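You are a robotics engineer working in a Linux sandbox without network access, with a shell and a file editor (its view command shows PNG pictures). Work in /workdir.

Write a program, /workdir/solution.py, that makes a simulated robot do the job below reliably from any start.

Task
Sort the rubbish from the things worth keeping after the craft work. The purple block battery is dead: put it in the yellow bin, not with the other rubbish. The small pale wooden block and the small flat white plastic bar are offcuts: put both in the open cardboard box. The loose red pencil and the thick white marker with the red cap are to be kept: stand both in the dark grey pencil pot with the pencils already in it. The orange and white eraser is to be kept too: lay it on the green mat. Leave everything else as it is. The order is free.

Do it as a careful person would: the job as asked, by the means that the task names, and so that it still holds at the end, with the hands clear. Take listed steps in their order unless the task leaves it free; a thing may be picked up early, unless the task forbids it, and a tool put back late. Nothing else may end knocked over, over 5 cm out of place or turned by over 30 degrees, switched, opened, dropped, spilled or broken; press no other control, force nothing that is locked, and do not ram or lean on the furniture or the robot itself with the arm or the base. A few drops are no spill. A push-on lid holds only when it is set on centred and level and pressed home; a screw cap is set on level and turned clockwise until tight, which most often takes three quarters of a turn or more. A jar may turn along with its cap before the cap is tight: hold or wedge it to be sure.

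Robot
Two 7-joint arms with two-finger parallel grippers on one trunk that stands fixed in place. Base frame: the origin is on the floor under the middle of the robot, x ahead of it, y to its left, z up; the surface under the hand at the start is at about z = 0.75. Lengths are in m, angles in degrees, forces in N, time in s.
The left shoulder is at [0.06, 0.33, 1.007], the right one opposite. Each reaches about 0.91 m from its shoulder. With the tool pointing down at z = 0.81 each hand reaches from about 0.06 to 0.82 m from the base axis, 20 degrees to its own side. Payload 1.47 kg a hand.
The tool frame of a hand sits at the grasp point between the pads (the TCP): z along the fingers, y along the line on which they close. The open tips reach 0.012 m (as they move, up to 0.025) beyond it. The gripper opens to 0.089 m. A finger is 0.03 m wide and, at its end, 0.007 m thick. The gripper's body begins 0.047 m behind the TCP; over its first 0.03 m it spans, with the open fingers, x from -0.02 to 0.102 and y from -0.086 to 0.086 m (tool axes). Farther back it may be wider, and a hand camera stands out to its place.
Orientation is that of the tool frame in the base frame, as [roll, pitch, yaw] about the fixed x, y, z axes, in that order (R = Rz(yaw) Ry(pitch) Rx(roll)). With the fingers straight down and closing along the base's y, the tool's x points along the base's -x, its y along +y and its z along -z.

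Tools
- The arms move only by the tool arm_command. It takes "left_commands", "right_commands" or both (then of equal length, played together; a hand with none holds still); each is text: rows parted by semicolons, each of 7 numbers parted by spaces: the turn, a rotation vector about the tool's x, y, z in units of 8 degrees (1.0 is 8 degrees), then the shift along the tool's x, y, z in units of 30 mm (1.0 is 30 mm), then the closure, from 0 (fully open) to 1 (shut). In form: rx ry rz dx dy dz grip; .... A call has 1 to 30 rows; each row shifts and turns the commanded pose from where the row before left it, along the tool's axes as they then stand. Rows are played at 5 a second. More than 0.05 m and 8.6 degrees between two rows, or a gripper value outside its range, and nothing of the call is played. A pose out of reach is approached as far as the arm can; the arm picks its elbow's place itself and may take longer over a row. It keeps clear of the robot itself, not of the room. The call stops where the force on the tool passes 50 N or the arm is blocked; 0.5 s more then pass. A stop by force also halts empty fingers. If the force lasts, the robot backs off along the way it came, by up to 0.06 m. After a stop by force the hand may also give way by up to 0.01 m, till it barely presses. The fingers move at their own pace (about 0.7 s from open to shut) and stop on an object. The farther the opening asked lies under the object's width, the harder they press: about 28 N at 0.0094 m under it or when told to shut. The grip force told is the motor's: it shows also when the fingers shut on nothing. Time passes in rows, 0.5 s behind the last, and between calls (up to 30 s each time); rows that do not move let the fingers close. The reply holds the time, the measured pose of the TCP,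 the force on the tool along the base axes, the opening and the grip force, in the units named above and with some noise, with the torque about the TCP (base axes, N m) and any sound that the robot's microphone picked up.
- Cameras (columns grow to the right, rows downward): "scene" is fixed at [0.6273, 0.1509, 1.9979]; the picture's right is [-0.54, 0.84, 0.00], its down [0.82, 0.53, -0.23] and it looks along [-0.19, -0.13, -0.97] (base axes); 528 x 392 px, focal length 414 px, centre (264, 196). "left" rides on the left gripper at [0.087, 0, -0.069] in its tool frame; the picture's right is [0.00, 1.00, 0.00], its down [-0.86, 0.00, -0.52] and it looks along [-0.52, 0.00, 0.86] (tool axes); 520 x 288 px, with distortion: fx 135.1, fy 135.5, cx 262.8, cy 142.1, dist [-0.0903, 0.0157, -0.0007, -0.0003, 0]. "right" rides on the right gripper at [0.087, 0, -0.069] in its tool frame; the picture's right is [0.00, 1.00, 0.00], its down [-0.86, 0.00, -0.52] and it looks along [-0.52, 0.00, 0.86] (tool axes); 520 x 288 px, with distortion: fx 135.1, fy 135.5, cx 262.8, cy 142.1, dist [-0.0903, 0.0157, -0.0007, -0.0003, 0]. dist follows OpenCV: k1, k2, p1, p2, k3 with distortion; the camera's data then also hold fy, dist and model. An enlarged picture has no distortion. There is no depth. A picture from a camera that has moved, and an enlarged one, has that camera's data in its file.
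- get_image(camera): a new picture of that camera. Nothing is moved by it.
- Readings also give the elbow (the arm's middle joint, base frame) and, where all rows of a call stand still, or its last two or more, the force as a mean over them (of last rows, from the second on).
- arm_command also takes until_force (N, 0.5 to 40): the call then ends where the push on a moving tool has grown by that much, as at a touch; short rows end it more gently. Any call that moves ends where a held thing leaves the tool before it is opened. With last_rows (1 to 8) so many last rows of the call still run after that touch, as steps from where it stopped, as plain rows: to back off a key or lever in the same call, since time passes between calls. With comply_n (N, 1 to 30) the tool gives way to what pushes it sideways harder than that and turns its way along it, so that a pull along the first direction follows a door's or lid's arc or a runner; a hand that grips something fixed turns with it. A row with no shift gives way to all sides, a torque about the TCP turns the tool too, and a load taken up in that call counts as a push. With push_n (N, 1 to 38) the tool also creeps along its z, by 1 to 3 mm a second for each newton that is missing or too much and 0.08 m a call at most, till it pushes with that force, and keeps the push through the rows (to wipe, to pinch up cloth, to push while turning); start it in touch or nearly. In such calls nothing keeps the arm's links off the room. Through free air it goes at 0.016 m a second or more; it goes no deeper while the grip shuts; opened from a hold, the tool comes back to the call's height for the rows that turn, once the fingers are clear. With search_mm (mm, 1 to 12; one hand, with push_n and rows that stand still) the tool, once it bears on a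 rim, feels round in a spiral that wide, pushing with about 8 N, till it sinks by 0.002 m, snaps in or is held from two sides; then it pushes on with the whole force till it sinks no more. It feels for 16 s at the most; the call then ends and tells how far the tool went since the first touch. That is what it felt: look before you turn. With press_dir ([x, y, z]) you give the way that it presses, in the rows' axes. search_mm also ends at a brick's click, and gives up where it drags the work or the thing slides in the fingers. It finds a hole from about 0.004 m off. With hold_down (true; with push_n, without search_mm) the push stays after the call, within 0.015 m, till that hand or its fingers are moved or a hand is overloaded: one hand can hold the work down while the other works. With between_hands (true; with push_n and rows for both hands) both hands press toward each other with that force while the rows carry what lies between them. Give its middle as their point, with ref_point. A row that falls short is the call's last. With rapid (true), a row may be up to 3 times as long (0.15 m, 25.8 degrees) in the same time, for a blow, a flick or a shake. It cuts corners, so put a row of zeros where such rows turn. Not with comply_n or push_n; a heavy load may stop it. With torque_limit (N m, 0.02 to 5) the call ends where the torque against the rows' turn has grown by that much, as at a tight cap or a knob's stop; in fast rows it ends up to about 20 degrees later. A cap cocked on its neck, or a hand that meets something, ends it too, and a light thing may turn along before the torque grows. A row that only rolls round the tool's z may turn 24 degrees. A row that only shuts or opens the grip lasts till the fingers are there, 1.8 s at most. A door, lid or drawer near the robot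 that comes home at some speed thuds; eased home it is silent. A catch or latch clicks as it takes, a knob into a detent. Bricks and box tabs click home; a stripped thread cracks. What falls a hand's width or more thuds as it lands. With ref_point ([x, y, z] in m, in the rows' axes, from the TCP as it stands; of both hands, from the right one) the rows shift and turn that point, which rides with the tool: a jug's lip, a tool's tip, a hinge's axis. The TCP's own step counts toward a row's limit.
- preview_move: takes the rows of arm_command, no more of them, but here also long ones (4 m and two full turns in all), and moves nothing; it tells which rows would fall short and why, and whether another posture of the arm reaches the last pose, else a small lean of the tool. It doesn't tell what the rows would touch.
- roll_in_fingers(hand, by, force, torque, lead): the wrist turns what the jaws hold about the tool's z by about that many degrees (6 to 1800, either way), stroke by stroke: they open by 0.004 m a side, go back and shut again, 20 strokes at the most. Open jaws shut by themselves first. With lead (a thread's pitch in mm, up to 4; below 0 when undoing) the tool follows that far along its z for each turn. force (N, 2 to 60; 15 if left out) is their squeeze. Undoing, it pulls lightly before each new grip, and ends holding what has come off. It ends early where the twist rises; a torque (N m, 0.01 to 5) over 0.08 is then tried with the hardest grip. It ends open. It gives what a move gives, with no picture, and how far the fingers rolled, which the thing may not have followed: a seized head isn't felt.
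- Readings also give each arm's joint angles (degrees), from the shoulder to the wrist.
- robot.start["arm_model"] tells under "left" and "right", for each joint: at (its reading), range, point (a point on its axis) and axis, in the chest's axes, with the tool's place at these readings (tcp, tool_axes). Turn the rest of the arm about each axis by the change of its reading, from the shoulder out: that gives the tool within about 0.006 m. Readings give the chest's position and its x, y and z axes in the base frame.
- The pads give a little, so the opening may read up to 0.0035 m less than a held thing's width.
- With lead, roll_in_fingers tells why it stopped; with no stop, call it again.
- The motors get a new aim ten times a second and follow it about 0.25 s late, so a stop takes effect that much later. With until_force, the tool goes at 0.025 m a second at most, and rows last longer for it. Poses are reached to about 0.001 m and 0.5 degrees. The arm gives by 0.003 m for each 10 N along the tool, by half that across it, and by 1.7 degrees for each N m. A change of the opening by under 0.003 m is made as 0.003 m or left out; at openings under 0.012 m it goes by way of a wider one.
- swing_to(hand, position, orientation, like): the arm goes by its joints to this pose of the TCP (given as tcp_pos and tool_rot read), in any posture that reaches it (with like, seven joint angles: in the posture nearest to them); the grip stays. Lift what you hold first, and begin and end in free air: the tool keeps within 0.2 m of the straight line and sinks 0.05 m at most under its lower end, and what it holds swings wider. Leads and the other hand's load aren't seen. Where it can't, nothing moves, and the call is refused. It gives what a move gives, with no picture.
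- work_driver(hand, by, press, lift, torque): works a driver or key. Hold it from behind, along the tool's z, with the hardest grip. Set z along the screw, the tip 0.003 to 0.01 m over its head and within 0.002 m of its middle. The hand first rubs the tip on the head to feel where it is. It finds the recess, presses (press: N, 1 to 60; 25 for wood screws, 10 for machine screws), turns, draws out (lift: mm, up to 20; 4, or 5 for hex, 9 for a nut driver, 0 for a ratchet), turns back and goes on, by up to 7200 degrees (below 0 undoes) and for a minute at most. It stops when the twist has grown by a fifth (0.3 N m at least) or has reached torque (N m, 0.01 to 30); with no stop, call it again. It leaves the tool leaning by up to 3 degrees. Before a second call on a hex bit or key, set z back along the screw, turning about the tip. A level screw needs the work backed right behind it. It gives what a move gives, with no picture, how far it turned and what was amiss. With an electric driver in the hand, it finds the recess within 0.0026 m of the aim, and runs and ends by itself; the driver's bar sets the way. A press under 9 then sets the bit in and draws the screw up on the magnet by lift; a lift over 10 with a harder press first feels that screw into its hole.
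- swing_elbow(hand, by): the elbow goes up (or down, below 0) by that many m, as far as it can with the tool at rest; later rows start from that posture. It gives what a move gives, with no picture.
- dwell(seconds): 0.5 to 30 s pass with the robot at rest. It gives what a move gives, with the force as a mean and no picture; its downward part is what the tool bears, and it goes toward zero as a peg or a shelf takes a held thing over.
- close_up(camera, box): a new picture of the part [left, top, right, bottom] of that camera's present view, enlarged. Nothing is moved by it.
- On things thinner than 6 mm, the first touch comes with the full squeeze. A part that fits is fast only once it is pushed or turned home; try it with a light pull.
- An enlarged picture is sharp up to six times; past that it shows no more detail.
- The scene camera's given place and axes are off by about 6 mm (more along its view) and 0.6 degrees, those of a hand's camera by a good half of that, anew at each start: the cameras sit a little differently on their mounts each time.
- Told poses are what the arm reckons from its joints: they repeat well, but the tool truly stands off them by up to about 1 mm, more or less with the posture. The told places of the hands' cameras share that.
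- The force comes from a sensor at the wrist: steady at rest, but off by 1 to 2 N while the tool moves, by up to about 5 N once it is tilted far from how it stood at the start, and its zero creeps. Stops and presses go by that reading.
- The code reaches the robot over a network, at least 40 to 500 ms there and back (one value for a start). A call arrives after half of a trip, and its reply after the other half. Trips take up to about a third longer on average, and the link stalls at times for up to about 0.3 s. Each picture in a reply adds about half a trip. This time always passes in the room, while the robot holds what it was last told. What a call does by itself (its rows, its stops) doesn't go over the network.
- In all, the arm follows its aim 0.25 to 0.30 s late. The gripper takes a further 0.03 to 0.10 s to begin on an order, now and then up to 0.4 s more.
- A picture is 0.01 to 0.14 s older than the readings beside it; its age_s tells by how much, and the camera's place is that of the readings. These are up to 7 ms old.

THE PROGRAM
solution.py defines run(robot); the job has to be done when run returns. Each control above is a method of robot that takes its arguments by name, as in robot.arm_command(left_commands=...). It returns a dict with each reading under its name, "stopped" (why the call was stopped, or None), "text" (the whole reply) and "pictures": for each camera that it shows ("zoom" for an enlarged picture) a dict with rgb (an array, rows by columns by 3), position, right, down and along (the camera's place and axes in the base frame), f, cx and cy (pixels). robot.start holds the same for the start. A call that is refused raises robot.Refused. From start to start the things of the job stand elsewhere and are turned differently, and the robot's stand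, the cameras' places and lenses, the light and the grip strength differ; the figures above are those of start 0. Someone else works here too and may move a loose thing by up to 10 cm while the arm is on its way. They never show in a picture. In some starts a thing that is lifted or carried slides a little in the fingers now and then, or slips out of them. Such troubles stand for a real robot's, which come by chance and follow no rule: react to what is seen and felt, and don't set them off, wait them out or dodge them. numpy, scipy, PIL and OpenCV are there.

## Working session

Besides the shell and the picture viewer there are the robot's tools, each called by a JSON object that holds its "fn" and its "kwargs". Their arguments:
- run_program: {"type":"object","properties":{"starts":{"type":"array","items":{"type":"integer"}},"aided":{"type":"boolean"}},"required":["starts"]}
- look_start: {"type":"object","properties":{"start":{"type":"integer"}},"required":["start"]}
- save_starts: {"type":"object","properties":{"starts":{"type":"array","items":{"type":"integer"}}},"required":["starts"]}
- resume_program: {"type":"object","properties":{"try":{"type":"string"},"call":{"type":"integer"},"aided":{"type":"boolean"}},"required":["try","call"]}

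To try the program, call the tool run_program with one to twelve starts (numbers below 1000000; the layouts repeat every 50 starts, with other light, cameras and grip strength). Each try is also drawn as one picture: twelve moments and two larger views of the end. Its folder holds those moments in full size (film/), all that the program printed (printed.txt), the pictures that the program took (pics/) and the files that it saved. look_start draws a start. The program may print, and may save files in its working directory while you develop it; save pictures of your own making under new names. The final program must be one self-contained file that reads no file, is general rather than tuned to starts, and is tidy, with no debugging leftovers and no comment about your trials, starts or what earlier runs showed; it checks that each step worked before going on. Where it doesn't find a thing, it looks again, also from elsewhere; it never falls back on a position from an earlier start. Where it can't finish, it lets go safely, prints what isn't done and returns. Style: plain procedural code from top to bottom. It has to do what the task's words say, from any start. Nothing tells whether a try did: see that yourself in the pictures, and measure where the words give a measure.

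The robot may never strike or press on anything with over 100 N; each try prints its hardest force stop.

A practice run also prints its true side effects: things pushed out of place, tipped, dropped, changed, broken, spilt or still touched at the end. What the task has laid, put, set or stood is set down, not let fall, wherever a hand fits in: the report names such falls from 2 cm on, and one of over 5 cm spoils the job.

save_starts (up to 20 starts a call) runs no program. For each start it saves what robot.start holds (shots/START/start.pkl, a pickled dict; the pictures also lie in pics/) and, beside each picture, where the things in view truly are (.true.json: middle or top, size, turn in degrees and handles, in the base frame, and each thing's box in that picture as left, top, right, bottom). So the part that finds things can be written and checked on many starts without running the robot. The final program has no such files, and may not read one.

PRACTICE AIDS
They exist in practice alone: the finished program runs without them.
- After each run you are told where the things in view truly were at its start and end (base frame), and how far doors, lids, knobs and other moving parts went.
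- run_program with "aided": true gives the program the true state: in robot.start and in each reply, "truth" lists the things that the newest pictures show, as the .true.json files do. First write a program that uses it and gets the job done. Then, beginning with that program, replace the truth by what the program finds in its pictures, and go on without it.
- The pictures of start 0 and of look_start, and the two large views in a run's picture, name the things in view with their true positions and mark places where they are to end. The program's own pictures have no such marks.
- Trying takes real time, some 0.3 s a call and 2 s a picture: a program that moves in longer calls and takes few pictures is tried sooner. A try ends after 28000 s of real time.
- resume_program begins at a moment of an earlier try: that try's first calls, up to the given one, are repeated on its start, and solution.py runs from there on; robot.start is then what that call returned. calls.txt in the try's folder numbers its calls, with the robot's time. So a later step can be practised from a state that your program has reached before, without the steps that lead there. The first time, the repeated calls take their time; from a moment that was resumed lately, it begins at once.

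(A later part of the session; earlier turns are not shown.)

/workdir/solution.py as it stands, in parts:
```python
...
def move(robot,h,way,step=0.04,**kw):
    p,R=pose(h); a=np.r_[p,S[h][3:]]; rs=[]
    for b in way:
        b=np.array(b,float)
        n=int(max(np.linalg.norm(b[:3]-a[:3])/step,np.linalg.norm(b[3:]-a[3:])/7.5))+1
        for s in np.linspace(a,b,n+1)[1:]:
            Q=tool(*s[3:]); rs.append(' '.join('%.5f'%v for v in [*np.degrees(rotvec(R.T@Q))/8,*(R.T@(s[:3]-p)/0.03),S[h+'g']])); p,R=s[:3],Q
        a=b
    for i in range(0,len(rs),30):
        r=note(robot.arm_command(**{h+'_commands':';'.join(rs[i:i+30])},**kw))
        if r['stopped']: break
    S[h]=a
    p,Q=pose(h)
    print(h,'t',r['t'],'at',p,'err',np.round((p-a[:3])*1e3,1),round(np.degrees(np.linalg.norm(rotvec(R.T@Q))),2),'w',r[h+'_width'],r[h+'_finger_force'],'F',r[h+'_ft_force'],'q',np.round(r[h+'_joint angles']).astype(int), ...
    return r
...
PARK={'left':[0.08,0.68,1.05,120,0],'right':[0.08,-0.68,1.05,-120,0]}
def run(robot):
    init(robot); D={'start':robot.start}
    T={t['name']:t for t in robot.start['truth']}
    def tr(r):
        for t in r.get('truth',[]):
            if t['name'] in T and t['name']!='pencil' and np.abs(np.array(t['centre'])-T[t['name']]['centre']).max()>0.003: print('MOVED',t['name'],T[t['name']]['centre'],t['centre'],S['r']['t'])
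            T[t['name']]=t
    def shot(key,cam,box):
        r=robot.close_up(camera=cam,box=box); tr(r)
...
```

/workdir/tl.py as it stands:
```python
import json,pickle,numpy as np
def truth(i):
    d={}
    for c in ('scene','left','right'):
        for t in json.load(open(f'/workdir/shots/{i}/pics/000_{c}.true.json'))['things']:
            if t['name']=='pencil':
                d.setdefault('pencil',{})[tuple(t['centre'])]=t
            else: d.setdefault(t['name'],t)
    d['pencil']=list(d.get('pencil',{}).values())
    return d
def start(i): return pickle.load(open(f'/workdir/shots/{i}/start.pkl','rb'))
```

```bash
cd /workdir; ls runs; grep -h MOVED runs/*/printed.txt; cut -c1-200 runs/007*/printed.txt
```

```text
003_start0
004_start0
005_start0
006_start0
007_start0
007_start1
007_start2
007_start3
MOVED tape strip [0.649, -0.097, 0.754] [0.651, -0.13, 0.754] 22.5
MOVED tape strip [0.651, -0.13, 0.754] [0.653, -0.163, 0.754] 22.5
MOVED tape strip [0.599, -0.097, 0.754] [0.601, -0.13, 0.754] 29.3
MOVED tape strip [0.601, -0.13, 0.754] [0.603, -0.163, 0.754] 29.3
MOVED tape strip [0.651, -0.18, 0.754] [0.653, -0.213, 0.754] 21.4
MOVED tape strip [0.653, -0.213, 0.754] [0.649, -0.147, 0.754] 21.4
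left t 5.2 at [0.0812 0.6799 1.0499] err [ 1.2 -0.1 -0.1] 0.25 w 0.0888 0.1 F [-0.3, -0.1, -0.1] q [  8 -70 -50 122 -50 109 -96] ez 1.1392 []
right t 6.8 at [ 0.4405 -0.0801  1.0001] err [ 0.5 -0.1  0.1] 0.14 w 0.0888 0.1 F [0.1, 0.0, -0.1] q [  56   -4  -22  116   -2   68 -135] ez 1.303 []
right t 9.9 at [ 0.4996 -0.0796  1.0499] err [-0.4  0.4 -0.1] 0.41 w 0.0888 0.0 F [-0.5, 0.2, 0.4] q [ 49   0 -25 106  15  69 -71] ez 1.3001 []
right t 13.1 at [ 0.5002 -0.0507  0.9999] err [ 0.2 -0.7 -0.1] 0.36 w 0.0888 0.1 F [-0.3, 0.3, 0.2] q [ 57  10 -26 101   4  70  19] ez 1.2881 []
right t 15.8 at [ 0.46   -0.1004  0.9996] err [ 0.  -0.4 -0.4] 0.22 w 0.0888 0.0 F [0.0, 0.2, 0.1] q [ 53   0 -30 111  15  73  68] ez 1.3 []
right t 17.4 at [4.597e-01 8.000e-04 9.709e-01] err [0.7 0.8 0.9] 0.1 w 0.0888 0.0 F [0.3, -0.1, 0.0] q [ 60  10 -22 105   4  66  64] ez 1.287 []
right t 22.5 at [ 0.5164 -0.1139  0.9708] err [-0.6  0.1  0.8] 0.22 w 0.0888 0.0 F [0.0, 0.2, 0.3] q [ 40   7 -15 108   2  65 -99] ez 1.2921 []
MOVED tape strip [0.649, -0.097, 0.754] [0.651, -0.13, 0.754] 22.5
MOVED tape strip [0.651, -0.13, 0.754] [0.653, -0.163, 0.754] 22.5
right t 24.3 at [ 0.3919 -0.0194  0.9688] err [-0.1 -0.4 -1.2] 0.51 w 0.0888 0.0 F [-0.1, -0.3, 0.2] q [ 49  -3  -5 120  -1  63 -46] ez 1.3018 []
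right t 27.2 at [ 0.3661 -0.356   1.0588] err [ 0.1  0.  -1.2] 0.41 w 0.0888 0.1 F [-0.2, 0.3, 0.0] q [ 26 -37 -23 132 -13  84 -48] ez 1.2701 []
right t 32.0 at [ 0.0812 -0.6809  1.0508] err [ 1.2 -0.9  0.8] 0.49 w 0.0888 0.2 F [0.5, 0.3, 0.4] q [   4  -65  -52  122  -47  104 -100] ez 1.1599 []
left t 37.0 at [0.4401 0.0819 1.0014] err [0.1 1.9 1.4] 0.22 w 0.0888 0.0 F [-0.4, 0.3, 0.1] q [  68   -5  -34  116   -3   68 -134] ez 1.303 []
left t 40.8 at [0.4998 0.0791 1.0498] err [-0.2 -0.9 -0.2] 0.19 w 0.0888 0.0 F [-0.2, -0.1, 0.3] q [ 60   0 -36 106  15  69 -71] ez 1.3 []
left t 43.8 at [0.5006 0.05   0.9997] err [ 0.6  0.  -0.3] 0.55 w 0.0888 0.1 F [-0.2, 0.3, 0.2] q [ 68  11 -39 101   7  70  18] ez 1.2871 []
left t 46.6 at [0.4596 0.1003 0.9996] err [-0.4  0.3 -0.4] 0.39 w 0.0888 0.0 F [0.0, -0.1, 0.3] q [ 66   0 -43 111  15  74  68] ez 1.2999 []
left t 48.9 at [0.4431 0.1003 0.9808] err [0.1 0.3 0.8] 0.44 w 0.0888 0.0 F [0.2, 0.0, 0.2] q [ 68  -6 -36 120  -3  65  34] ez 1.3029 []
left t 50.5 at [0.3532 0.1503 0.9797] err [ 0.2  0.3 -0.3] 0.33 w 0.0888 0.1 F [0.3, -0.3, 0.1] q [ 68 -30 -32 139 -17  68  47] ez 1.2831 []
left t 54.0 at [0.5804 0.276  0.9792] err [ 0.4 -1.  -0.8] 0.4 w 0.0888 0.0 F [-0.3, -0.1, 0.5] q [ 125  -25 -108  102  -25   72  -66] ez 1.2651 []
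left t 56.5 at [0.3796 0.1583 0.9693] err [-0.4  0.3 -0.7] 0.6 w 0.0888 0.1 F [0.1, -0.2, 0.2] q [ 73 -28 -40 137 -20  66  12] ez 1.2849 []
left t 60.9 at [ 0.2994 -0.0892  0.9722] err [-0.6  0.8  2.2] 0.32 w 0.0888 0.2 F [0.2, 0.2, 0.0] q [101   3 -42 113   3  65 -74] ez 1.2971 []
left t 65.1 at [0.6513 0.2476 0.9688] err [ 1.3 -2.4 -1.2] 0.36 w 0.0888 0.0 F [-0.2, 0.0, 0.0] q [  47   36  -55   82   30   77 -100] ez 1.2259 []
left t 67.9 at [0.4105 0.4871 1.0576] err [-1.5  0.1 -2.4] 0.17 w 0.0888 0.1 F [0.0, 0.2, 0.3] q [ 47 -38 -53 119 -29  86 -85] ez 1.259 []
left t 72.6 at [0.0808 0.6802 1.0497] err [ 0.8  0.2 -0.3] 0.1 w 0.0888 0.1 F [0.0, 0.2, 0.1] q [ 10 -72 -50 122 -51 111 -95] ez 1.1311 []
left t 5.3 at [0.0804 0.6799 1.0495] err [ 0.4 -0.1 -0.5] 0.25 w 0.0888 0.1 F [-0.2, 0.0, 0.1] q [  -4  -57  -52  124  -41   97 -105] ez 1.195 []
right t 7.6 at [ 0.4398 -0.08    0.9994] err [-0.2  0.  -0.6] 0.25 w 0.0888 0.0 F [-0.1, 0.1, 0.0] q [  31   -4    2  116    0   68 -136] ez 1.3031 []
right t 11.3 at [ 0.5    -0.0799  1.0504] err [0.  0.1 0.4] 0.39 w 0.0888 0.1 F [-0.1, 0.3, -0.2] q [ 25   0  -2 106  15  69 -71] ez 1.3 []
right t 15.1 at [ 0.5004 -0.05    0.9995] err [ 0.4  0.  -0.5] 0.36 w 0.0888 0.1 F [-0.2, -0.1, 0.2] q [ 30   9   2 101  -1  70  23] ez 1.2881 []
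right t 18.5 at [ 0.4601 -0.1006  1.0006] err [ 0.1 -0.6  0.6] 0.23 w 0.0888 0.0 F [0.1, 0.2, -0.3] q [ 26   0  -3 111  15  74  68] ez 1.3001 []
right t 25.5 at [0.2361 0.022  0.9697] err [ 0.1  1.  -0.3] 0.24 w 0.0888 0.1 F [-0.1, 0.2, 0.2] q [ 55 -15   8 132   2  63 -85] ez 1.3037 []
right t 29.3 at [ 0.5    -0.1056  0.9689] err [ 1.   0.4 -1.1] 0.37 w 0.0888 0.0 F [0.3, 0.3, 0.0] q [ 33   5  -7 111   0  65 -38] ez 1.2951 []
MOVED tape strip [0.599, -0.097, 0.754] [0.601, -0.13, 0.754] 29.3
MOVED tape strip [0.601, -0.13, 0.754] [0.603, -0.163, 0.754] 29.3
right t 33.7 at [0.378  0.0406 0.9703] err [-1.  -0.4  0.3] 0.22 w 0.0888 0.0 F [0.1, -0.1, 0.1] q [ 46   4   4 112   0  64  78] ez 1.296 []
right t 38.4 at [ 0.3324 -0.4196  1.0594] err [ 0.4  0.4 -0.6] 0.36 w 0.0888 0.0 F [0.2, 0.1, -0.1] q [ 38 -51 -36 133 -27  92 -20] ez 1.224 []
right t 44.5 at [ 0.0798 -0.6807  1.0474] err [-0.2 -0.7 -2.6] 0.3 w 0.0888 0.0 F [0.2, 0.1, -0.2] q [ 21 -84 -46 120 -58 123 -87] ez 1.0752 []
left t 49.8 at [0.437  0.0798 1.001 ] err [-3.  -0.2  1. ] 0.22 w 0.0888 0.1 F [0.2, 0.0, 0.2] q [  47   -5  -13  116   -1   68 -135] ez 1.303 []
left t 54.3 at [0.5008 0.0791 1.0499] err [ 0.8 -0.9 -0.1] 0.32 w 0.0888 0.1 F [0.1, -0.1, 0.3] q [ 40   0 -17 106  15  69 -71] ez 1.3 []
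left t 58.0 at [0.5003 0.0497 0.9999] err [ 0.3 -0.3 -0.1] 0.42 w 0.0888 0.1 F [0.2, 0.4, 0.5] q [ 44   9 -12 101   2  70  22] ez 1.2879 []
left t 61.4 at [0.4598 0.1002 0.9994] err [-0.2  0.2 -0.6] 0.25 w 0.0888 0.0 F [0.0, 0.2, -0.7] q [ 40   0 -17 111  15  74  68] ez 1.3 []
left t 64.5 at [0.3923 0.1003 0.9808] err [-0.7  0.3  0.8] 0.33 w 0.0888 0.0 F [0.2, 0.3, 0.4] q [ 52 -14 -16 128  -4  65  38] ez 1.304 []
left t 66.8 at [0.3033 0.1495 0.9799] err [ 0.3 -0.5 -0.1] 0.4 w 0.0888 0.2 F [0.2, 0.0, 0.4] q [ 49 -35 -11 145  -6  69  43] ez 1.2769 []
left t 71.0 at [0.5305 0.2766 0.9794] err [ 0.5 -0.4 -0.6] 0.22 w 0.0888 0.1 F [-0.1, -0.3, 0.4] q [ 59   0 -53 114   1  65 -84] ez 1.3 []
left t 73.8 at [0.3293 0.256  0.9695] err [-0.7  1.  -0.5] 0.66 w 0.0888 0.1 F [-0.1, 0.4, 0.2] q [ 46 -44 -25 150 -18  72 -14] ez 1.252 []
left t 77.8 at [ 0.2523 -0.1623  0.9721] err [-1.7 -1.3  2.1] 0.58 w 0.0888 0.0 F [-0.2, 0.5, -0.4] q [ 59  11  10 103  -2  66  84] ez 1.285 []
left t 82.3 at [0.5994 0.2525 0.971 ] err [-0.6  2.5  1. ] 0.32 w 0.0888 0.1 F [-0.3, 0.3, 0.1] q [ 25  15 -19  98   5  68 -85] ez 1.277 []
left t 86.8 at [0.3183 0.5334 1.0593] err [ 0.3 -1.6 -0.7] 0.28 w 0.0888 0.0 F [0.1, 0.2, 0.3] q [   8  -38  -34  128  -20   84 -127] ez 1.2651 []
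left t 91.2 at [0.0794 0.6808 1.0503] err [-0.6  0.8  0.3] 0.32 w 0.0888 0.0 F [0.4, 0.2, 0.4] q [ -14  -47  -50  125  -34   91 -113] ez 1.2311 []
left t 4.5 at [0.0793 0.6804 1.0503] err [-0.7  0.4  0.3] 0.28 w 0.0887 0.1 F [0.0, -0.2, 0.2] q [   2  -64  -52  123  -46  104 -100] ez 1.165 []
right t 6.6 at [ 0.4404 -0.0801  0.9998] err [ 0.4 -0.1 -0.2] 0.25 w 0.0887 0.0 F [-0.5, -0.3, 0.2] q [  68   -4  -34  116   -3   68 -135] ez 1.303 []
right t 10.0 at [ 0.499  -0.0799  1.0503] err [-1.   0.1  0.3] 0.22 w 0.0887 0.1 F [-0.2, 0.4, 0.1] q [ 60   0 -36 106  14  69 -70] ez 1.3 []
right t 13.3 at [ 0.5008 -0.0496  1.0003] err [0.8 0.4 0.3] 0.5 w 0.0887 0.0 F [0.0, 0.2, -0.5] q [ 68  11 -38 101   7  70  18] ez 1.2869 []
right t 16.4 at [ 0.4598 -0.1005  1.0002] err [-0.2 -0.5  0.2] 0.53 w 0.0887 0.0 F [-0.3, 0.4, 0.1] q [ 65   1 -42 111  16  74  67] ez 1.3001 []
right t 21.6 at [ 0.4583 -0.0963  0.9697] err [ 0.3  0.7 -0.3] 0.22 w 0.0887 0.1 F [-0.1, 0.1, 0.1] q [ 61  -2 -30 118  -1  63 -64] ez 1.3011 []
right t 24.8 at [ 0.5102 -0.1612  0.9696] err [ 0.2 -1.2 -0.4] 0.46 w 0.0887 0.0 F [-0.2, 0.1, -0.1] q [ 53   3 -33 114   2  64  -2] ez 1.2981 []
right t 27.3 at [ 0.2873 -0.0508  0.9696] err [-1.7 -0.8 -0.4] 0.44 w 0.0887 0.1 F [-0.1, 0.1, -0.4] q [ 70 -22 -17 138  -7  64 -10] ez 1.297 []
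right t 31.1 at [ 0.3283 -0.3818  1.0587] err [ 0.3  0.2 -1.3] 0.17 w 0.0887 0.1 F [0.1, -0.2, 0.1] q [ 36 -50 -30 135 -22  90  10] ez 1.231 []
right t 38.2 at [ 0.0803 -0.6802  1.0493] err [ 0.3 -0.2 -0.7] 0.17 w 0.0887 0.1 F [0.0, -0.2, -0.1] q [ 25 -87 -44 120 -60 127 -84] ez 1.06 []
left t 43.4 at [0.4406 0.0809 1.0008] err [0.6 0.9 0.8] 0.24 w 0.0887 0.0 F [0.1, -0.1, -0.2] q [  57   -4  -23  116   -2   68 -136] ez 1.3029 []
left t 47.5 at [0.4997 0.0793 1.05  ] err [-0.3 -0.7  0. ] 0.5 w 0.0887 0.1 F [-0.2, -0.1, 0.1] q [ 50   0 -26 106  14  68 -70] ez 1.3 []
left t 51.0 at [0.5006 0.0496 1.0001] err [ 0.6 -0.4  0.1] 0.32 w 0.0887 0.1 F [-0.5, 0.3, 0.1] q [ 58  10 -28 100   5  71  19] ez 1.2869 []
left t 54.0 at [0.4598 0.1002 0.9999] err [-0.2  0.2 -0.1] 0.34 w 0.0887 0.0 F [0.0, 0.2, -0.1] q [ 54   0 -32 112  15  73  68] ez 1.3001 []
left t 56.7 at [0.4427 0.0994 0.9792] err [-0.3 -0.6 -0.8] 0.62 w 0.0887 0.0 F [-0.1, 0.1, 0.0] q [ 57  -5 -25 120  -2  65  33] ez 1.303 []
left t 58.7 at [0.3532 0.1506 0.9807] err [0.2 0.6 0.7] 0.33 w 0.0887 0.0 F [-0.3, 0.1, 0.2] q [ 58 -28 -23 139 -11  67  42] ez 1.2891 []
left t 62.5 at [0.5798 0.2771 0.9796] err [-0.2  0.1 -0.4] 0.28 w 0.0887 0.0 F [-0.2, 0.1, 0.2] q [ 56  16 -56 102  14  69 -94] ez 1.2801 []
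left t 65.2 at [0.336  0.0968 0.9691] err [ 0.  -0.2 -0.9] 0.57 w 0.0887 0.0 F [-0.1, 0.3, 0.2] q [ 70 -24 -27 138 -12  64   4] ez 1.2942 []
left t 68.2 at [0.6512 0.2493 0.9696] err [ 1.2 -0.7 -0.4] 0.3 w 0.0887 0.0 F [0.0, 0.1, 0.9] q [ 40  32 -44  82  22  75 -96] ez 1.2359 []
left t 71.9 at [0.3842 0.4698 1.0602] err [-0.8  0.8  0.2] 0.2 w 0.0887 0.0 F [-0.3, 0.1, 0.4] q [ 33 -36 -42 124 -23  85   6] ez 1.2671 []
left t 78.4 at [0.0799 0.681  1.0518] err [-0.1  1.   1.8] 0.2 w 0.0887 0.1 F [0.3, 0.1, 0.0] q [ 20 -82 -46 120 -58 122 -88] ez 1.083 []
left t 4.4 at [0.0784 0.6795 1.0501] err [-1.6 -0.5  0.1] 0.22 w 0.0887 0.1 F [-0.5, 0.0, -0.6] q [  -5  -57  -52  124  -41   98 -105] ez 1.194 []
right t 6.2 at [ 0.4408 -0.0802  0.9994] err [ 0.8 -0.2 -0.6] 0.45 w 0.0887 0.1 F [0.3, -0.1, 0.4] q [  58   -4  -24  116   -2   68 -136] ez 1.303 []
right t 9.1 at [ 0.4987 -0.0805  1.051 ] err [-1.3 -0.5  1. ] 0.45 w 0.0887 0.1 F [0.0, 0.0, -0.2] q [ 51  -1 -27 106  14  68 -70] ez 1.301 []
right t 12.0 at [ 0.5001 -0.0491  0.9998] err [ 0.1  0.9 -0.2] 0.37 w 0.0887 0.0 F [0.0, -0.1, 0.0] q [ 59  10 -29 101   5  70  19] ez 1.2879 []
right t 14.5 at [ 0.4601 -0.1002  0.9998] err [ 0.1 -0.2 -0.2] 0.3 w 0.0887 0.0 F [0.1, -0.6, -0.1] q [ 55   1 -32 111  15  74  68] ez 1.2988 []
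right t 19.2 at [0.3854 0.0352 0.9704] err [0.4 0.2 0.4] 0.14 w 0.0887 0.1 F [0.2, -0.3, 0.0] q [ 61   4 -13 112   1  64 -48] ez 1.2959 []
right t 21.4 at [ 0.5483 -0.1849  0.9704] err [-0.7  0.1  0.4] 0.0 w 0.0887 0.1 F [-0.2, 0.4, 0.8] q [  47    9  -33  107    5   65 -102] ez 1.29 []
MOVED tape strip [0.651, -0.18, 0.754] [0.653, -0.213, 0.754] 21.4
MOVED tape strip [0.653, -0.213, 0.754] [0.649, -0.147, 0.754] 21.4
right t 23.7 at [ 0.4385 -0.1694  0.9685] err [ 0.5 -0.4 -1.5] 0.51 w 0.0887 0.0 F [0.5, 0.0, 0.0] q [ 49 -12 -25 129  -6  62 -28] ez 1.3029 []
right t 26.6 at [ 0.3877 -0.4232  1.061 ] err [0.7 0.8 1. ] 0.36 w 0.0887 0.1 F [0.2, -0.1, 0.1] q [ 30 -34 -34 126 -19  84 -18] ez 1.274 []
right t 32.1 at [ 0.0804 -0.681   1.0503] err [ 0.4 -1.   0.3] 0.37 w 0.0887 0.0 F [0.2, 0.0, 0.0] q [ 12 -75 -50 121 -53 114 -93] ez 1.1169 []
left t 37.1 at [0.4408 0.0812 0.9992] err [ 0.8  1.2 -0.8] 0.24 w 0.0887 0.0 F [0.1, 0.2, -0.3] q [  47   -4  -14  116   -1   68 -136] ez 1.3031 []
left t 40.0 at [0.5006 0.0808 1.0503] err [0.6 0.8 0.3] 0.39 w 0.0887 0.1 F [-0.2, 0.0, -0.1] q [ 40   0 -17 106  14  69 -71] ez 1.3 []
left t 42.9 at [0.5004 0.0497 0.9998] err [ 0.4 -0.3 -0.2] 0.37 w 0.0887 0.1 F [0.0, 0.2, -0.1] q [ 44   9 -12 101   2  70  22] ez 1.2882 []
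left t 46.2 at [0.4593 0.0988 0.9995] err [-0.7 -1.2 -0.5] 0.22 w 0.0887 0.0 F [-0.1, -0.1, -0.1] q [ 40   0 -16 111  15  73  68] ez 1.3002 []
left t 48.3 at [0.4424 0.0499 0.9799] err [-0.6 -0.1 -0.1] 0.32 w 0.0887 0.1 F [0.0, 0.1, 0.0] q [ 45   0  -9 114   0  65  36] ez 1.2999 []
left t 49.9 at [0.3536 0.1004 0.9798] err [ 0.6  0.4 -0.2] 0.45 w 0.0887 0.1 F [0.3, 0.1, 0.1] q [ 51 -20 -12 134  -4  65  42] ez 1.3002 []
left t 53.2 at [0.5803 0.2263 0.9802] err [ 0.3 -0.7  0.2] 0.32 w 0.0887 0.0 F [0.5, 0.2, 0.0] q [ 42  14 -35 101   8  69 -84] ez 1.2822 []
left t 56.6 at [ 0.3638 -0.0252  0.9694] err [-0.2 -0.2 -0.6] 0.2 w 0.0887 0.1 F [-0.2, -0.1, -0.1] q [ 64   0 -15 117   0  63  56] ez 1.3001 []
left t 58.5 at [0.4846 0.1524 0.9697] err [-0.4  0.4 -0.3] 0.28 w 0.0887 0.1 F [0.2, 0.4, -0.1] q [ 50  -2 -27 118  -1  64  36] ez 1.3009 []
left t 62.0 at [0.6501 0.1999 0.9698] err [ 0.1 -0.1 -0.2] 0.41 w 0.0887 0.2 F [-0.1, 0.0, 0.3] q [ 30  28 -24  81  12  73 -84] ez 1.243 []
left t 65.3 at [0.3962 0.3876 1.0609] err [0.2 0.6 0.9] 0.3 w 0.0887 0.0 F [-0.1, 0.2, 0.0] q [ 25 -31 -27 126 -14  82  -1] ez 1.2831 []
left t 72.0 at [0.0827 0.6811 1.0497] err [ 2.7  1.1 -0.3] 0.55 w 0.0887 0.0 F [-0.1, -0.1, -0.3] q [ 11 -72 -50 121 -52 112 -94] ez 1.1272 []
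```

```bash
cd /workdir; mkdir -p data; for i in 0 1 2 3; do cp runs/007_start$i/data.pkl data/$i.pkl; done; cat >> tl.py <<'E'
import cv2
def data(i): return pickle.load(open(f'/workdir/data/{i}.pkl','rb'))
def mont(ims,cols,out='/workdir/pics/z.png',scale=1):
    H=max(i.shape[0] for i in ims);W=max(i.shape[1] for i in ims)
    ims=[np.dstack([i]*3) if i.ndim==2 else i for i in ims]
    ims=[cv2.copyMakeBorder(np.clip(i,0,255).astype('uint8'),0,H-i.shape[0]+2,0,W-i.shape[1]+2,0) for i in ims]
    while len(ims)%cols: ims.append(ims[0]*0)
    im=np.vstack([np.hstack(ims[i:i+cols]) for i in range(0,len(ims),cols)])[:,:,::-1]
    cv2.imwrite(out,cv2.resize(im,None,fx=scale,fy=scale,interpolation=cv2.INTER_AREA) if scale!=1 else im)
E
python3 -c "
from tl import *
D=data(2); print({k:len(v) for k,v in D.items()})
mont([c['rgb'] for k in ('cal','pot','open cardboard box','used battery bin','block battery','marker pen','beech block') for c in D[k]],4,scale=0.85)
"
sed -i "s/^def run(robot):/print=lambda *a:None\ndef run(robot):/" solution.py
```

```text
{'start': 24, 'cal': 8, 'block battery': 1, 'marker pen': 1, 'eraser': 1, 'used battery bin': 1, 'pot': 3, 'blunt pencil': 1, 'acrylic bar': 1, 'open cardboard box': 1, 'whole': 1, 'tiles': 6, 's used battery bin': 1, 's open cardboard box': 1}Traceback (most recent call last):
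  File "<string>", line 4, in <module>
    mont([c['rgb'] for k in ('cal','pot','open cardboard box','used battery bin','block battery','marker pen','beech block') for c in D[k]],4,scale=0.85)
                                                                                                                                      ~^^^
KeyError: 'beech block'
```

View /workdir/pics/z.png

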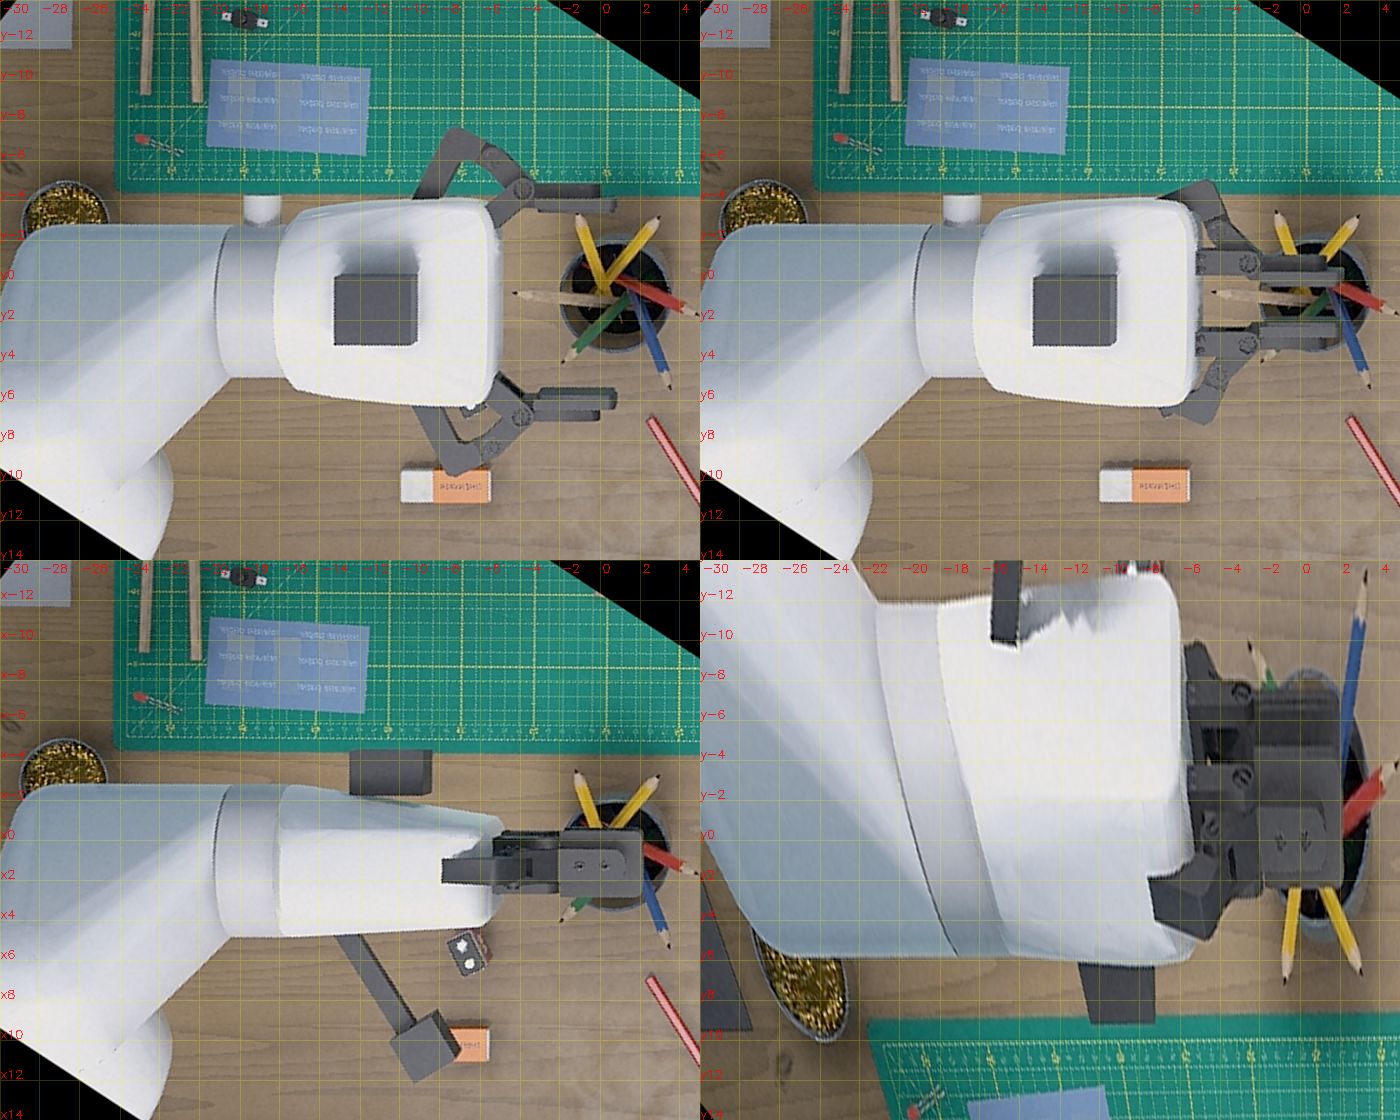

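```bash
cd /workdir; python3 -c "
from tl import *
D=data(2)
mont([c['rgb'] for k in ('cal','pot','open cardboard box','used battery bin','block battery','marker pen','blunt pencil') for c in D[k]],4,scale=0.85)
"; sed -i "s/^    for i in range(0,len(rs),30):/    rs+=['0 0 0 0 0 0 %f'%S[h+'g']]*2\n&/" solution.py
```

```text
(no output)
```

View /workdir/pics/z.png

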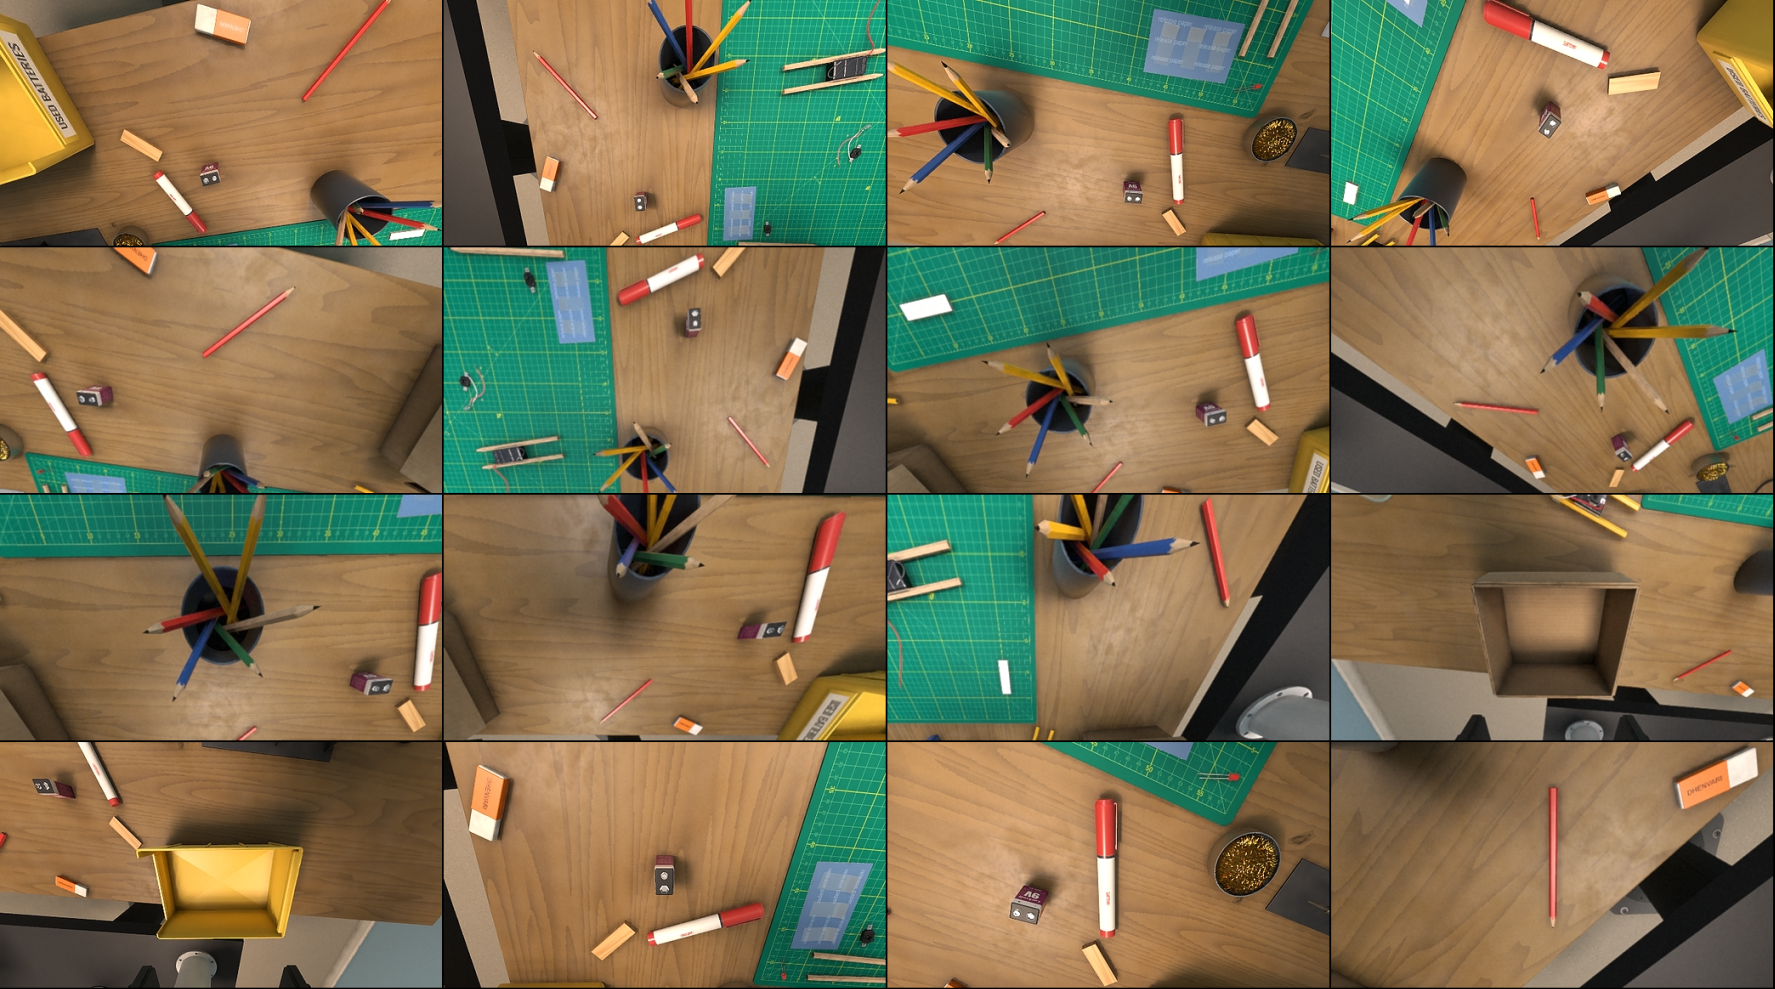

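{"fn": "run_program", "kwargs": {"starts": [4,7,9,10,14,21,27,39], "aided": true}}

```text
start 4: the program ran to its end; ended at 92 s after 45 calls; force stops 0; side effects: none; picture: runs/008_start4/film.png
truly, at the start (base frame, m): block battery middle [0.439, -0.033, 0.774], turned 163.0 degrees; used battery bin middle [0.402, -0.416, 0.812], turned -26.0 degrees; beech block middle [0.545, -0.168, 0.754], turned 80.0 degrees; open cardboard box middle [0.407, 0.303, 0.82], turned 6.0 degrees; acrylic bar middle [0.7, 0.2, 0.755], turned -90.0 degrees; eraser middle [0.357, -0.184, 0.756], turned -129.0 degrees; craft mat middle [0.866, 0.0, 0.751], turned -90.0 degrees; blunt pencil middle [0.359, 0.113, 0.753], turned -37.0 degrees; pencil pot middle [0.58, 0.05, 0.797], turned -90.0 degrees; marker pen middle [0.59, -0.15, 0.759], turned -90.0 degrees; pencil middle [0.568, 0.067, 0.831], turned 153.0 degrees; pencil middle [0.567, 0.047, 0.82], turned -132.0 degrees; pencil middle [0.576, 0.032, 0.828], turned -76.0 degrees; pencil middle [0.585, 0.065, 0.825], turned 107.0 degrees; pencil middle [0.595, 0.038, 0.83], turned -13.0 degrees; pencil middle [0.6, 0.052, 0.83], turned 38.0 degrees
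truly, at the end (base frame, m): block battery middle [0.439, -0.033, 0.774], turned 163.0 degrees; used battery bin middle [0.402, -0.416, 0.812], turned -26.0 degrees; beech block middle [0.545, -0.168, 0.754], turned 80.0 degrees; open cardboard box middle [0.407, 0.303, 0.82], turned 6.0 degrees; acrylic bar middle [0.7, 0.2, 0.755], turned -90.0 degrees; eraser middle [0.357, -0.184, 0.756], turned -129.0 degrees; craft mat middle [0.866, 0.0, 0.751], turned -90.0 degrees; blunt pencil middle [0.359, 0.113, 0.753], turned -37.0 degrees; pencil pot middle [0.58, 0.05, 0.797], turned -90.0 degrees; marker pen middle [0.59, -0.15, 0.759], turned -90.0 degrees

start 7: the program ran to its end; ended at 67 s after 42 calls; force stops 0; side effects: none; picture: runs/008_start7/film.png
truly, at the start (base frame, m): block battery middle [0.512, -0.183, 0.774], turned 63.0 degrees; used battery bin middle [0.421, -0.397, 0.812], turned -68.0 degrees; beech block middle [0.535, -0.101, 0.754], turned 77.0 degrees; open cardboard box middle [0.417, 0.257, 0.82], turned -93.0 degrees; acrylic bar middle [0.7, 0.2, 0.755], turned -90.0 degrees; eraser middle [0.468, -0.015, 0.756], turned 176.0 degrees; craft mat middle [0.866, 0.0, 0.751], turned -90.0 degrees; blunt pencil middle [0.392, -0.202, 0.753], turned -21.0 degrees; pencil pot middle [0.58, 0.05, 0.797], turned -90.0 degrees; marker pen middle [0.441, -0.09, 0.759], turned 150.0 degrees; pencil middle [0.568, 0.067, 0.831], turned 153.0 degrees; pencil middle [0.576, 0.032, 0.828], turned -76.0 degrees; pencil middle [0.567, 0.047, 0.82], turned -132.0 degrees; pencil middle [0.585, 0.065, 0.825], turned 107.0 degrees; pencil middle [0.595, 0.038, 0.83], turned -13.0 degrees; pencil middle [0.6, 0.052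, 0.83], turned 38.0 degrees
truly, at the end (base frame, m): block battery middle [0.512, -0.183, 0.774], turned 63.0 degrees; used battery bin middle [0.421, -0.397, 0.812], turned -68.0 degrees; beech block middle [0.535, -0.101, 0.754], turned 77.0 degrees; open cardboard box middle [0.417, 0.257, 0.82], turned -93.0 degrees; acrylic bar middle [0.7, 0.2, 0.755], turned -90.0 degrees; eraser middle [0.468, -0.015, 0.756], turned 176.0 degrees; craft mat middle [0.866, 0.0, 0.751], turned -90.0 degrees; blunt pencil middle [0.392, -0.202, 0.753], turned -21.0 degrees; pencil pot middle [0.58, 0.05, 0.797], turned -90.0 degrees; marker pen middle [0.441, -0.09, 0.759], turned 150.0 degrees

start 9: the program ran to its end; ended at 79 s after 48 calls; force stops 0; side effects: none; picture: runs/008_start9/film.png
truly, at the start (base frame, m): block battery middle [0.322, -0.145, 0.774], turned -103.0 degrees; used battery bin middle [0.442, -0.41, 0.812], turned -161.0 degrees; beech block middle [0.461, -0.064, 0.754], turned -136.0 degrees; open cardboard box middle [0.474, 0.513, 0.82], turned -3.0 degrees; acrylic bar middle [0.7, 0.25, 0.755], turned -90.0 degrees; eraser middle [0.565, -0.033, 0.756], turned 14.0 degrees; craft mat middle [0.866, 0.05, 0.751], turned -90.0 degrees; blunt pencil middle [0.448, 0.133, 0.753], turned 37.0 degrees; pencil pot middle [0.58, 0.1, 0.797], turned -90.0 degrees; marker pen middle [0.416, -0.174, 0.759], turned 174.0 degrees; pencil middle [0.568, 0.117, 0.831], turned 153.0 degrees; pencil middle [0.567, 0.097, 0.82], turned -132.0 degrees; pencil middle [0.576, 0.082, 0.828], turned -76.0 degrees; pencil middle [0.585, 0.115, 0.825], turned 107.0 degrees; pencil middle [0.595, 0.088, 0.83], turned -13.0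 degrees; pencil middle [0.6, 0.102, 0.83], turned 38.0 degrees
truly, at the end (base frame, m): block battery middle [0.322, -0.145, 0.774], turned -103.0 degrees; used battery bin middle [0.442, -0.41, 0.812], turned -161.0 degrees; beech block middle [0.461, -0.064, 0.754], turned -136.0 degrees; open cardboard box middle [0.474, 0.513, 0.82], turned -3.0 degrees; acrylic bar middle [0.7, 0.25, 0.755], turned -90.0 degrees; eraser middle [0.565, -0.033, 0.756], turned 14.0 degrees; craft mat middle [0.866, 0.05, 0.751], turned -90.0 degrees; blunt pencil middle [0.448, 0.133, 0.753], turned 37.0 degrees; pencil pot middle [0.58, 0.1, 0.797], turned -90.0 degrees; marker pen middle [0.416, -0.174, 0.759], turned 174.0 degrees
truly, parts that move: shavings drawer slides from 0 (shut) to 48 (open) mm: -0 at the start, -0 to -0 on the way, -0 at the end; tester button slides from 0 (shut) to 2 (open) mm: -0 at the start, -0 to -0 on the way, -0 at the end

start 10: the program ran to its end; ended at 100 s after 48 calls; force stops 0; side effects: none; picture: runs/008_start10/film.png
truly, at the start (base frame, m): block battery middle [0.438, 0.05, 0.774], turned 48.0 degrees; used battery bin middle [0.328, -0.47, 0.812], turned -4.0 degrees; beech block middle [0.308, -0.009, 0.754], turned 121.0 degrees; open cardboard box middle [0.421, 0.58, 0.82], turned -4.0 degrees; acrylic bar middle [0.65, 0.25, 0.755], turned -90.0 degrees; eraser middle [0.493, -0.202, 0.756], turned 169.0 degrees; craft mat middle [0.816, 0.05, 0.751], turned -90.0 degrees; blunt pencil middle [0.419, 0.239, 0.753], turned -21.0 degrees; pencil pot middle [0.53, 0.1, 0.797], turned -90.0 degrees; marker pen middle [0.481, -0.073, 0.759], turned 65.0 degrees; pencil middle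 [0.518, 0.117, 0.831], turned 153.0 degrees; pencil middle [0.517, 0.097, 0.82], turned -132.0 degrees; pencil middle [0.526, 0.082, 0.828], turned -76.0 degrees; pencil middle [0.535, 0.115, 0.825], turned 107.0 degrees; pencil middle [0.545, 0.088, 0.83], turned -13.0 degrees; pencil middle [0.55, 0.102, 0.83], turned 38.0 degrees
truly, at the end (base frame, m): block battery middle [0.438, 0.05, 0.774], turned 48.0 degrees; used battery bin middle [0.328, -0.47, 0.812], turned -4.0 degrees; beech block middle [0.308, -0.009, 0.754], turned 121.0 degrees; open cardboard box middle [0.421, 0.58, 0.82], turned -4.0 degrees; acrylic bar middle [0.65, 0.25, 0.755], turned -90.0 degrees; eraser middle [0.493, -0.202, 0.756], turned 169.0 degrees; craft mat middle [0.816, 0.05, 0.751], turned -90.0 degrees; blunt pencil middle [0.419, 0.239, 0.753], turned -21.0 degrees; pencil pot middle [0.53, 0.1, 0.797], turned -90.0 degrees; marker pen middle [0.481, -0.073, 0.759], turned 65.0 degrees
truly, parts that move: shavings drawer slides from 0 (shut) to 48 (open) mm: -0 at the start, -0 to -0 on the way, -0 at the end; tester button slides from 0 (shut) to 2 (open) mm: -0 at the start, -0 to -0 on the way, -0 at the end

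start 14: the program ran to its end; ended at 79 s after 49 calls; force stops 0; side effects: none; picture: runs/008_start14/film.png
truly, at the start (base frame, m): block battery middle [0.432, -0.092, 0.774], turned -109.0 degrees; used battery bin middle [0.372, -0.429, 0.812], turned 174.0 degrees; beech block middle [0.403, 0.127, 0.754], turned 155.0 degrees; open cardboard box middle [0.394, 0.337, 0.82], turned -163.0 degrees; acrylic bar middle [0.65, 0.25, 0.755], turned -90.0 degrees; eraser middle [0.4, -0.209, 0.756], turned -77.0 degrees; craft mat middle [0.816, 0.05, 0.751], turned -90.0 degrees; blunt pencil middle [0.348, -0.022, 0.753], turned 171.0 degrees; pencil pot middle [0.53, 0.1, 0.797], turned -90.0 degrees; marker pen middle [0.558, -0.085, 0.759], turned 103.0 degrees; pencil middle [0.518, 0.117, 0.831], turned 153.0 degrees; pencil middle [0.526, 0.082, 0.828], turned -76.0 degrees; pencil middle [0.517, 0.097, 0.82], turned -132.0 degrees; pencil middle [0.535, 0.115, 0.825], turned 107.0 degrees; pencil middle [0.545, 0.088, 0.83], turned -13.0 degrees; pencil middle [0.55, 0.102, 0.83], turned 38.0 degrees
truly, at the end (base frame, m): block battery middle [0.432, -0.092, 0.774], turned -109.0 degrees; used battery bin middle [0.372, -0.429, 0.812], turned 174.0 degrees; beech block middle [0.403, 0.127, 0.754], turned 155.0 degrees; open cardboard box middle [0.394, 0.337, 0.82], turned -163.0 degrees; acrylic bar middle [0.65, 0.25, 0.755], turned -90.0 degrees; eraser middle [0.4, -0.209, 0.756], turned -77.0 degrees; craft mat middle [0.816, 0.05, 0.751], turned -90.0 degrees; blunt pencil middle [0.348, -0.022, 0.753], turned 171.0 degrees; pencil pot middle [0.53, 0.1, 0.797], turned -90.0 degrees; marker pen middle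 [0.558, -0.085, 0.759], turned 103.0 degrees

start 21: the program ran to its end; ended at 96 s after 49 calls; force stops 0; side effects: none; picture: runs/008_start21/film.png
truly, at the start (base frame, m): block battery middle [0.259, 0.118, 0.774], turned -82.0 degrees; used battery bin middle [0.318, -0.306, 0.812], turned 83.0 degrees; beech block middle [0.327, 0.014, 0.754], turned 123.0 degrees; open cardboard box middle [0.318, 0.482, 0.82], turned -158.0 degrees; acrylic bar middle [0.6, 0.3, 0.755], turned -90.0 degrees; eraser middle [0.267, -0.134, 0.756], turned -94.0 degrees; craft mat middle [0.766, 0.1, 0.751], turned -90.0 degrees; blunt pencil middle [0.305, 0.249, 0.753], turned 54.0 degrees; pencil pot middle [0.48, 0.15, 0.797], turned -90.0 degrees; marker pen middle [0.445, -0.074, 0.759], turned -158.0 degrees; pencil middle [0.468, 0.167, 0.831], turned 153.0 degrees; pencil middle [0.476, 0.132, 0.828], turned -76.0 degrees; pencil middle [0.467, 0.147, 0.82], turned -132.0 degrees; pencil middle [0.485, 0.165, 0.825], turned 107.0 degrees; pencil middle [0.495, 0.138, 0.83], turned -13.0 degrees; pencil middle [0.5, 0.152, 0.83], turned 38.0 degrees
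truly, at the end (base frame, m): block battery middle [0.259, 0.118, 0.774], turned -82.0 degrees; used battery bin middle [0.318, -0.306, 0.812], turned 83.0 degrees; beech block middle [0.327, 0.014, 0.754], turned 123.0 degrees; open cardboard box middle [0.318, 0.482, 0.82], turned -158.0 degrees; acrylic bar middle [0.6, 0.3, 0.755], turned -90.0 degrees; eraser middle [0.267, -0.134, 0.756], turned -94.0 degrees; craft mat middle [0.766, 0.1, 0.751], turned -90.0 degrees; blunt pencil middle [0.305, 0.249, 0.753], turned 54.0 degrees; pencil pot middle [0.48, 0.15, 0.797], turned -90.0 degrees; marker pen middle [0.445, -0.074, 0.759], turned -158.0 degrees

start 27: the program ran to its end; ended at 93 s after 51 calls; force stops 0; side effects: none; picture: runs/008_start27/film.png
truly, at the start (base frame, m): block battery middle [0.365, -0.145, 0.774], turned 50.0 degrees; used battery bin middle [0.303, -0.357, 0.812], turned 157.0 degrees; beech block middle [0.254, -0.135, 0.754], turned -115.0 degrees; open cardboard box middle [0.338, 0.317, 0.82], turned -7.0 degrees; acrylic bar middle [0.6, 0.25, 0.755], turned -90.0 degrees; eraser middle [0.253, -0.033, 0.756], turned -87.0 degrees; craft mat middle [0.766, 0.05, 0.751], turned -90.0 degrees; blunt pencil middle [0.329, 0.042, 0.753], turned -105.0 degrees; pencil pot middle [0.48, 0.1, 0.797], turned -90.0 degrees; marker pen middle [0.394, -0.051, 0.759], turned -13.0 degrees; pencil middle [0.468, 0.117, 0.831], turned 153.0 degrees; pencil middle [0.485, 0.115, 0.825], turned 107.0 degrees; pencil middle [0.5, 0.102, 0.83], turned 38.0 degrees; pencil middle [0.467, 0.097, 0.82], turned -132.0 degrees; pencil middle [0.476, 0.082, 0.828], turned -76.0 degrees; pencil middle [0.495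, 0.088, 0.83], turned -13.0 degrees
truly, at the end (base frame, m): block battery middle [0.365, -0.145, 0.774], turned 50.0 degrees; used battery bin middle [0.303, -0.357, 0.812], turned 157.0 degrees; beech block middle [0.254, -0.135, 0.754], turned -115.0 degrees; open cardboard box middle [0.338, 0.317, 0.82], turned -7.0 degrees; acrylic bar middle [0.6, 0.25, 0.755], turned -90.0 degrees; eraser middle [0.253, -0.033, 0.756], turned -87.0 degrees; craft mat middle [0.766, 0.05, 0.751], turned -90.0 degrees; blunt pencil middle [0.329, 0.042, 0.753], turned -105.0 degrees; pencil pot middle [0.48, 0.1, 0.797], turned -90.0 degrees; marker pen middle [0.394, -0.051, 0.759], turned -13.0 degrees

start 39: the program ran to its end; ended at 74 s after 48 calls; force stops 0; side effects: none; picture: runs/008_start39/film.png
truly, at the start (base frame, m): block battery middle [0.482, -0.06, 0.774], turned 155.0 degrees; used battery bin middle [0.372, -0.29, 0.812], turned 54.0 degrees; beech block middle [0.368, -0.084, 0.754], turned 110.0 degrees; open cardboard box middle [0.401, 0.596, 0.82], turned -172.0 degrees; acrylic bar middle [0.65, 0.3, 0.755], turned -90.0 degrees; eraser middle [0.423, 0.08, 0.756], turned 166.0 degrees; craft mat middle [0.816, 0.1, 0.751], turned -90.0 degrees; blunt pencil middle [0.284, 0.02, 0.753], turned 97.0 degrees; pencil pot middle [0.53, 0.15, 0.797], turned -90.0 degrees; marker pen middle [0.483, 0.005, 0.759], turned -166.0 degrees; pencil middle [0.518, 0.167, 0.831], turned 153.0 degrees; pencil middle [0.517, 0.147, 0.82], turned -132.0 degrees; pencil middle [0.526, 0.132, 0.828], turned -76.0 degrees; pencil middle [0.535, 0.165, 0.825], turned 107.0 degrees; pencil middle [0.545, 0.138, 0.83], turned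 -13.0 degrees; pencil middle [0.55, 0.152, 0.83], turned 38.0 degrees
truly, at the end (base frame, m): block battery middle [0.482, -0.06, 0.774], turned 155.0 degrees; used battery bin middle [0.372, -0.29, 0.812], turned 54.0 degrees; beech block middle [0.368, -0.084, 0.754], turned 110.0 degrees; open cardboard box middle [0.401, 0.596, 0.82], turned -172.0 degrees; acrylic bar middle [0.65, 0.3, 0.755], turned -90.0 degrees; eraser middle [0.423, 0.08, 0.756], turned 166.0 degrees; craft mat middle [0.816, 0.1, 0.751], turned -90.0 degrees; blunt pencil middle [0.284, 0.02, 0.753], turned 97.0 degrees; pencil pot middle [0.53, 0.15, 0.797], turned -90.0 degrees; marker pen middle [0.483, 0.005, 0.759], turned -166.0 degrees
truly, parts that move: shavings drawer slides from 0 (shut) to 48 (open) mm: -0 at the start, -0 to -0 on the way, -0 at the end; tester button slides from 0 (shut) to 2 (open) mm: -0 at the start, -0 to -0 on the way, -0 at the end
```

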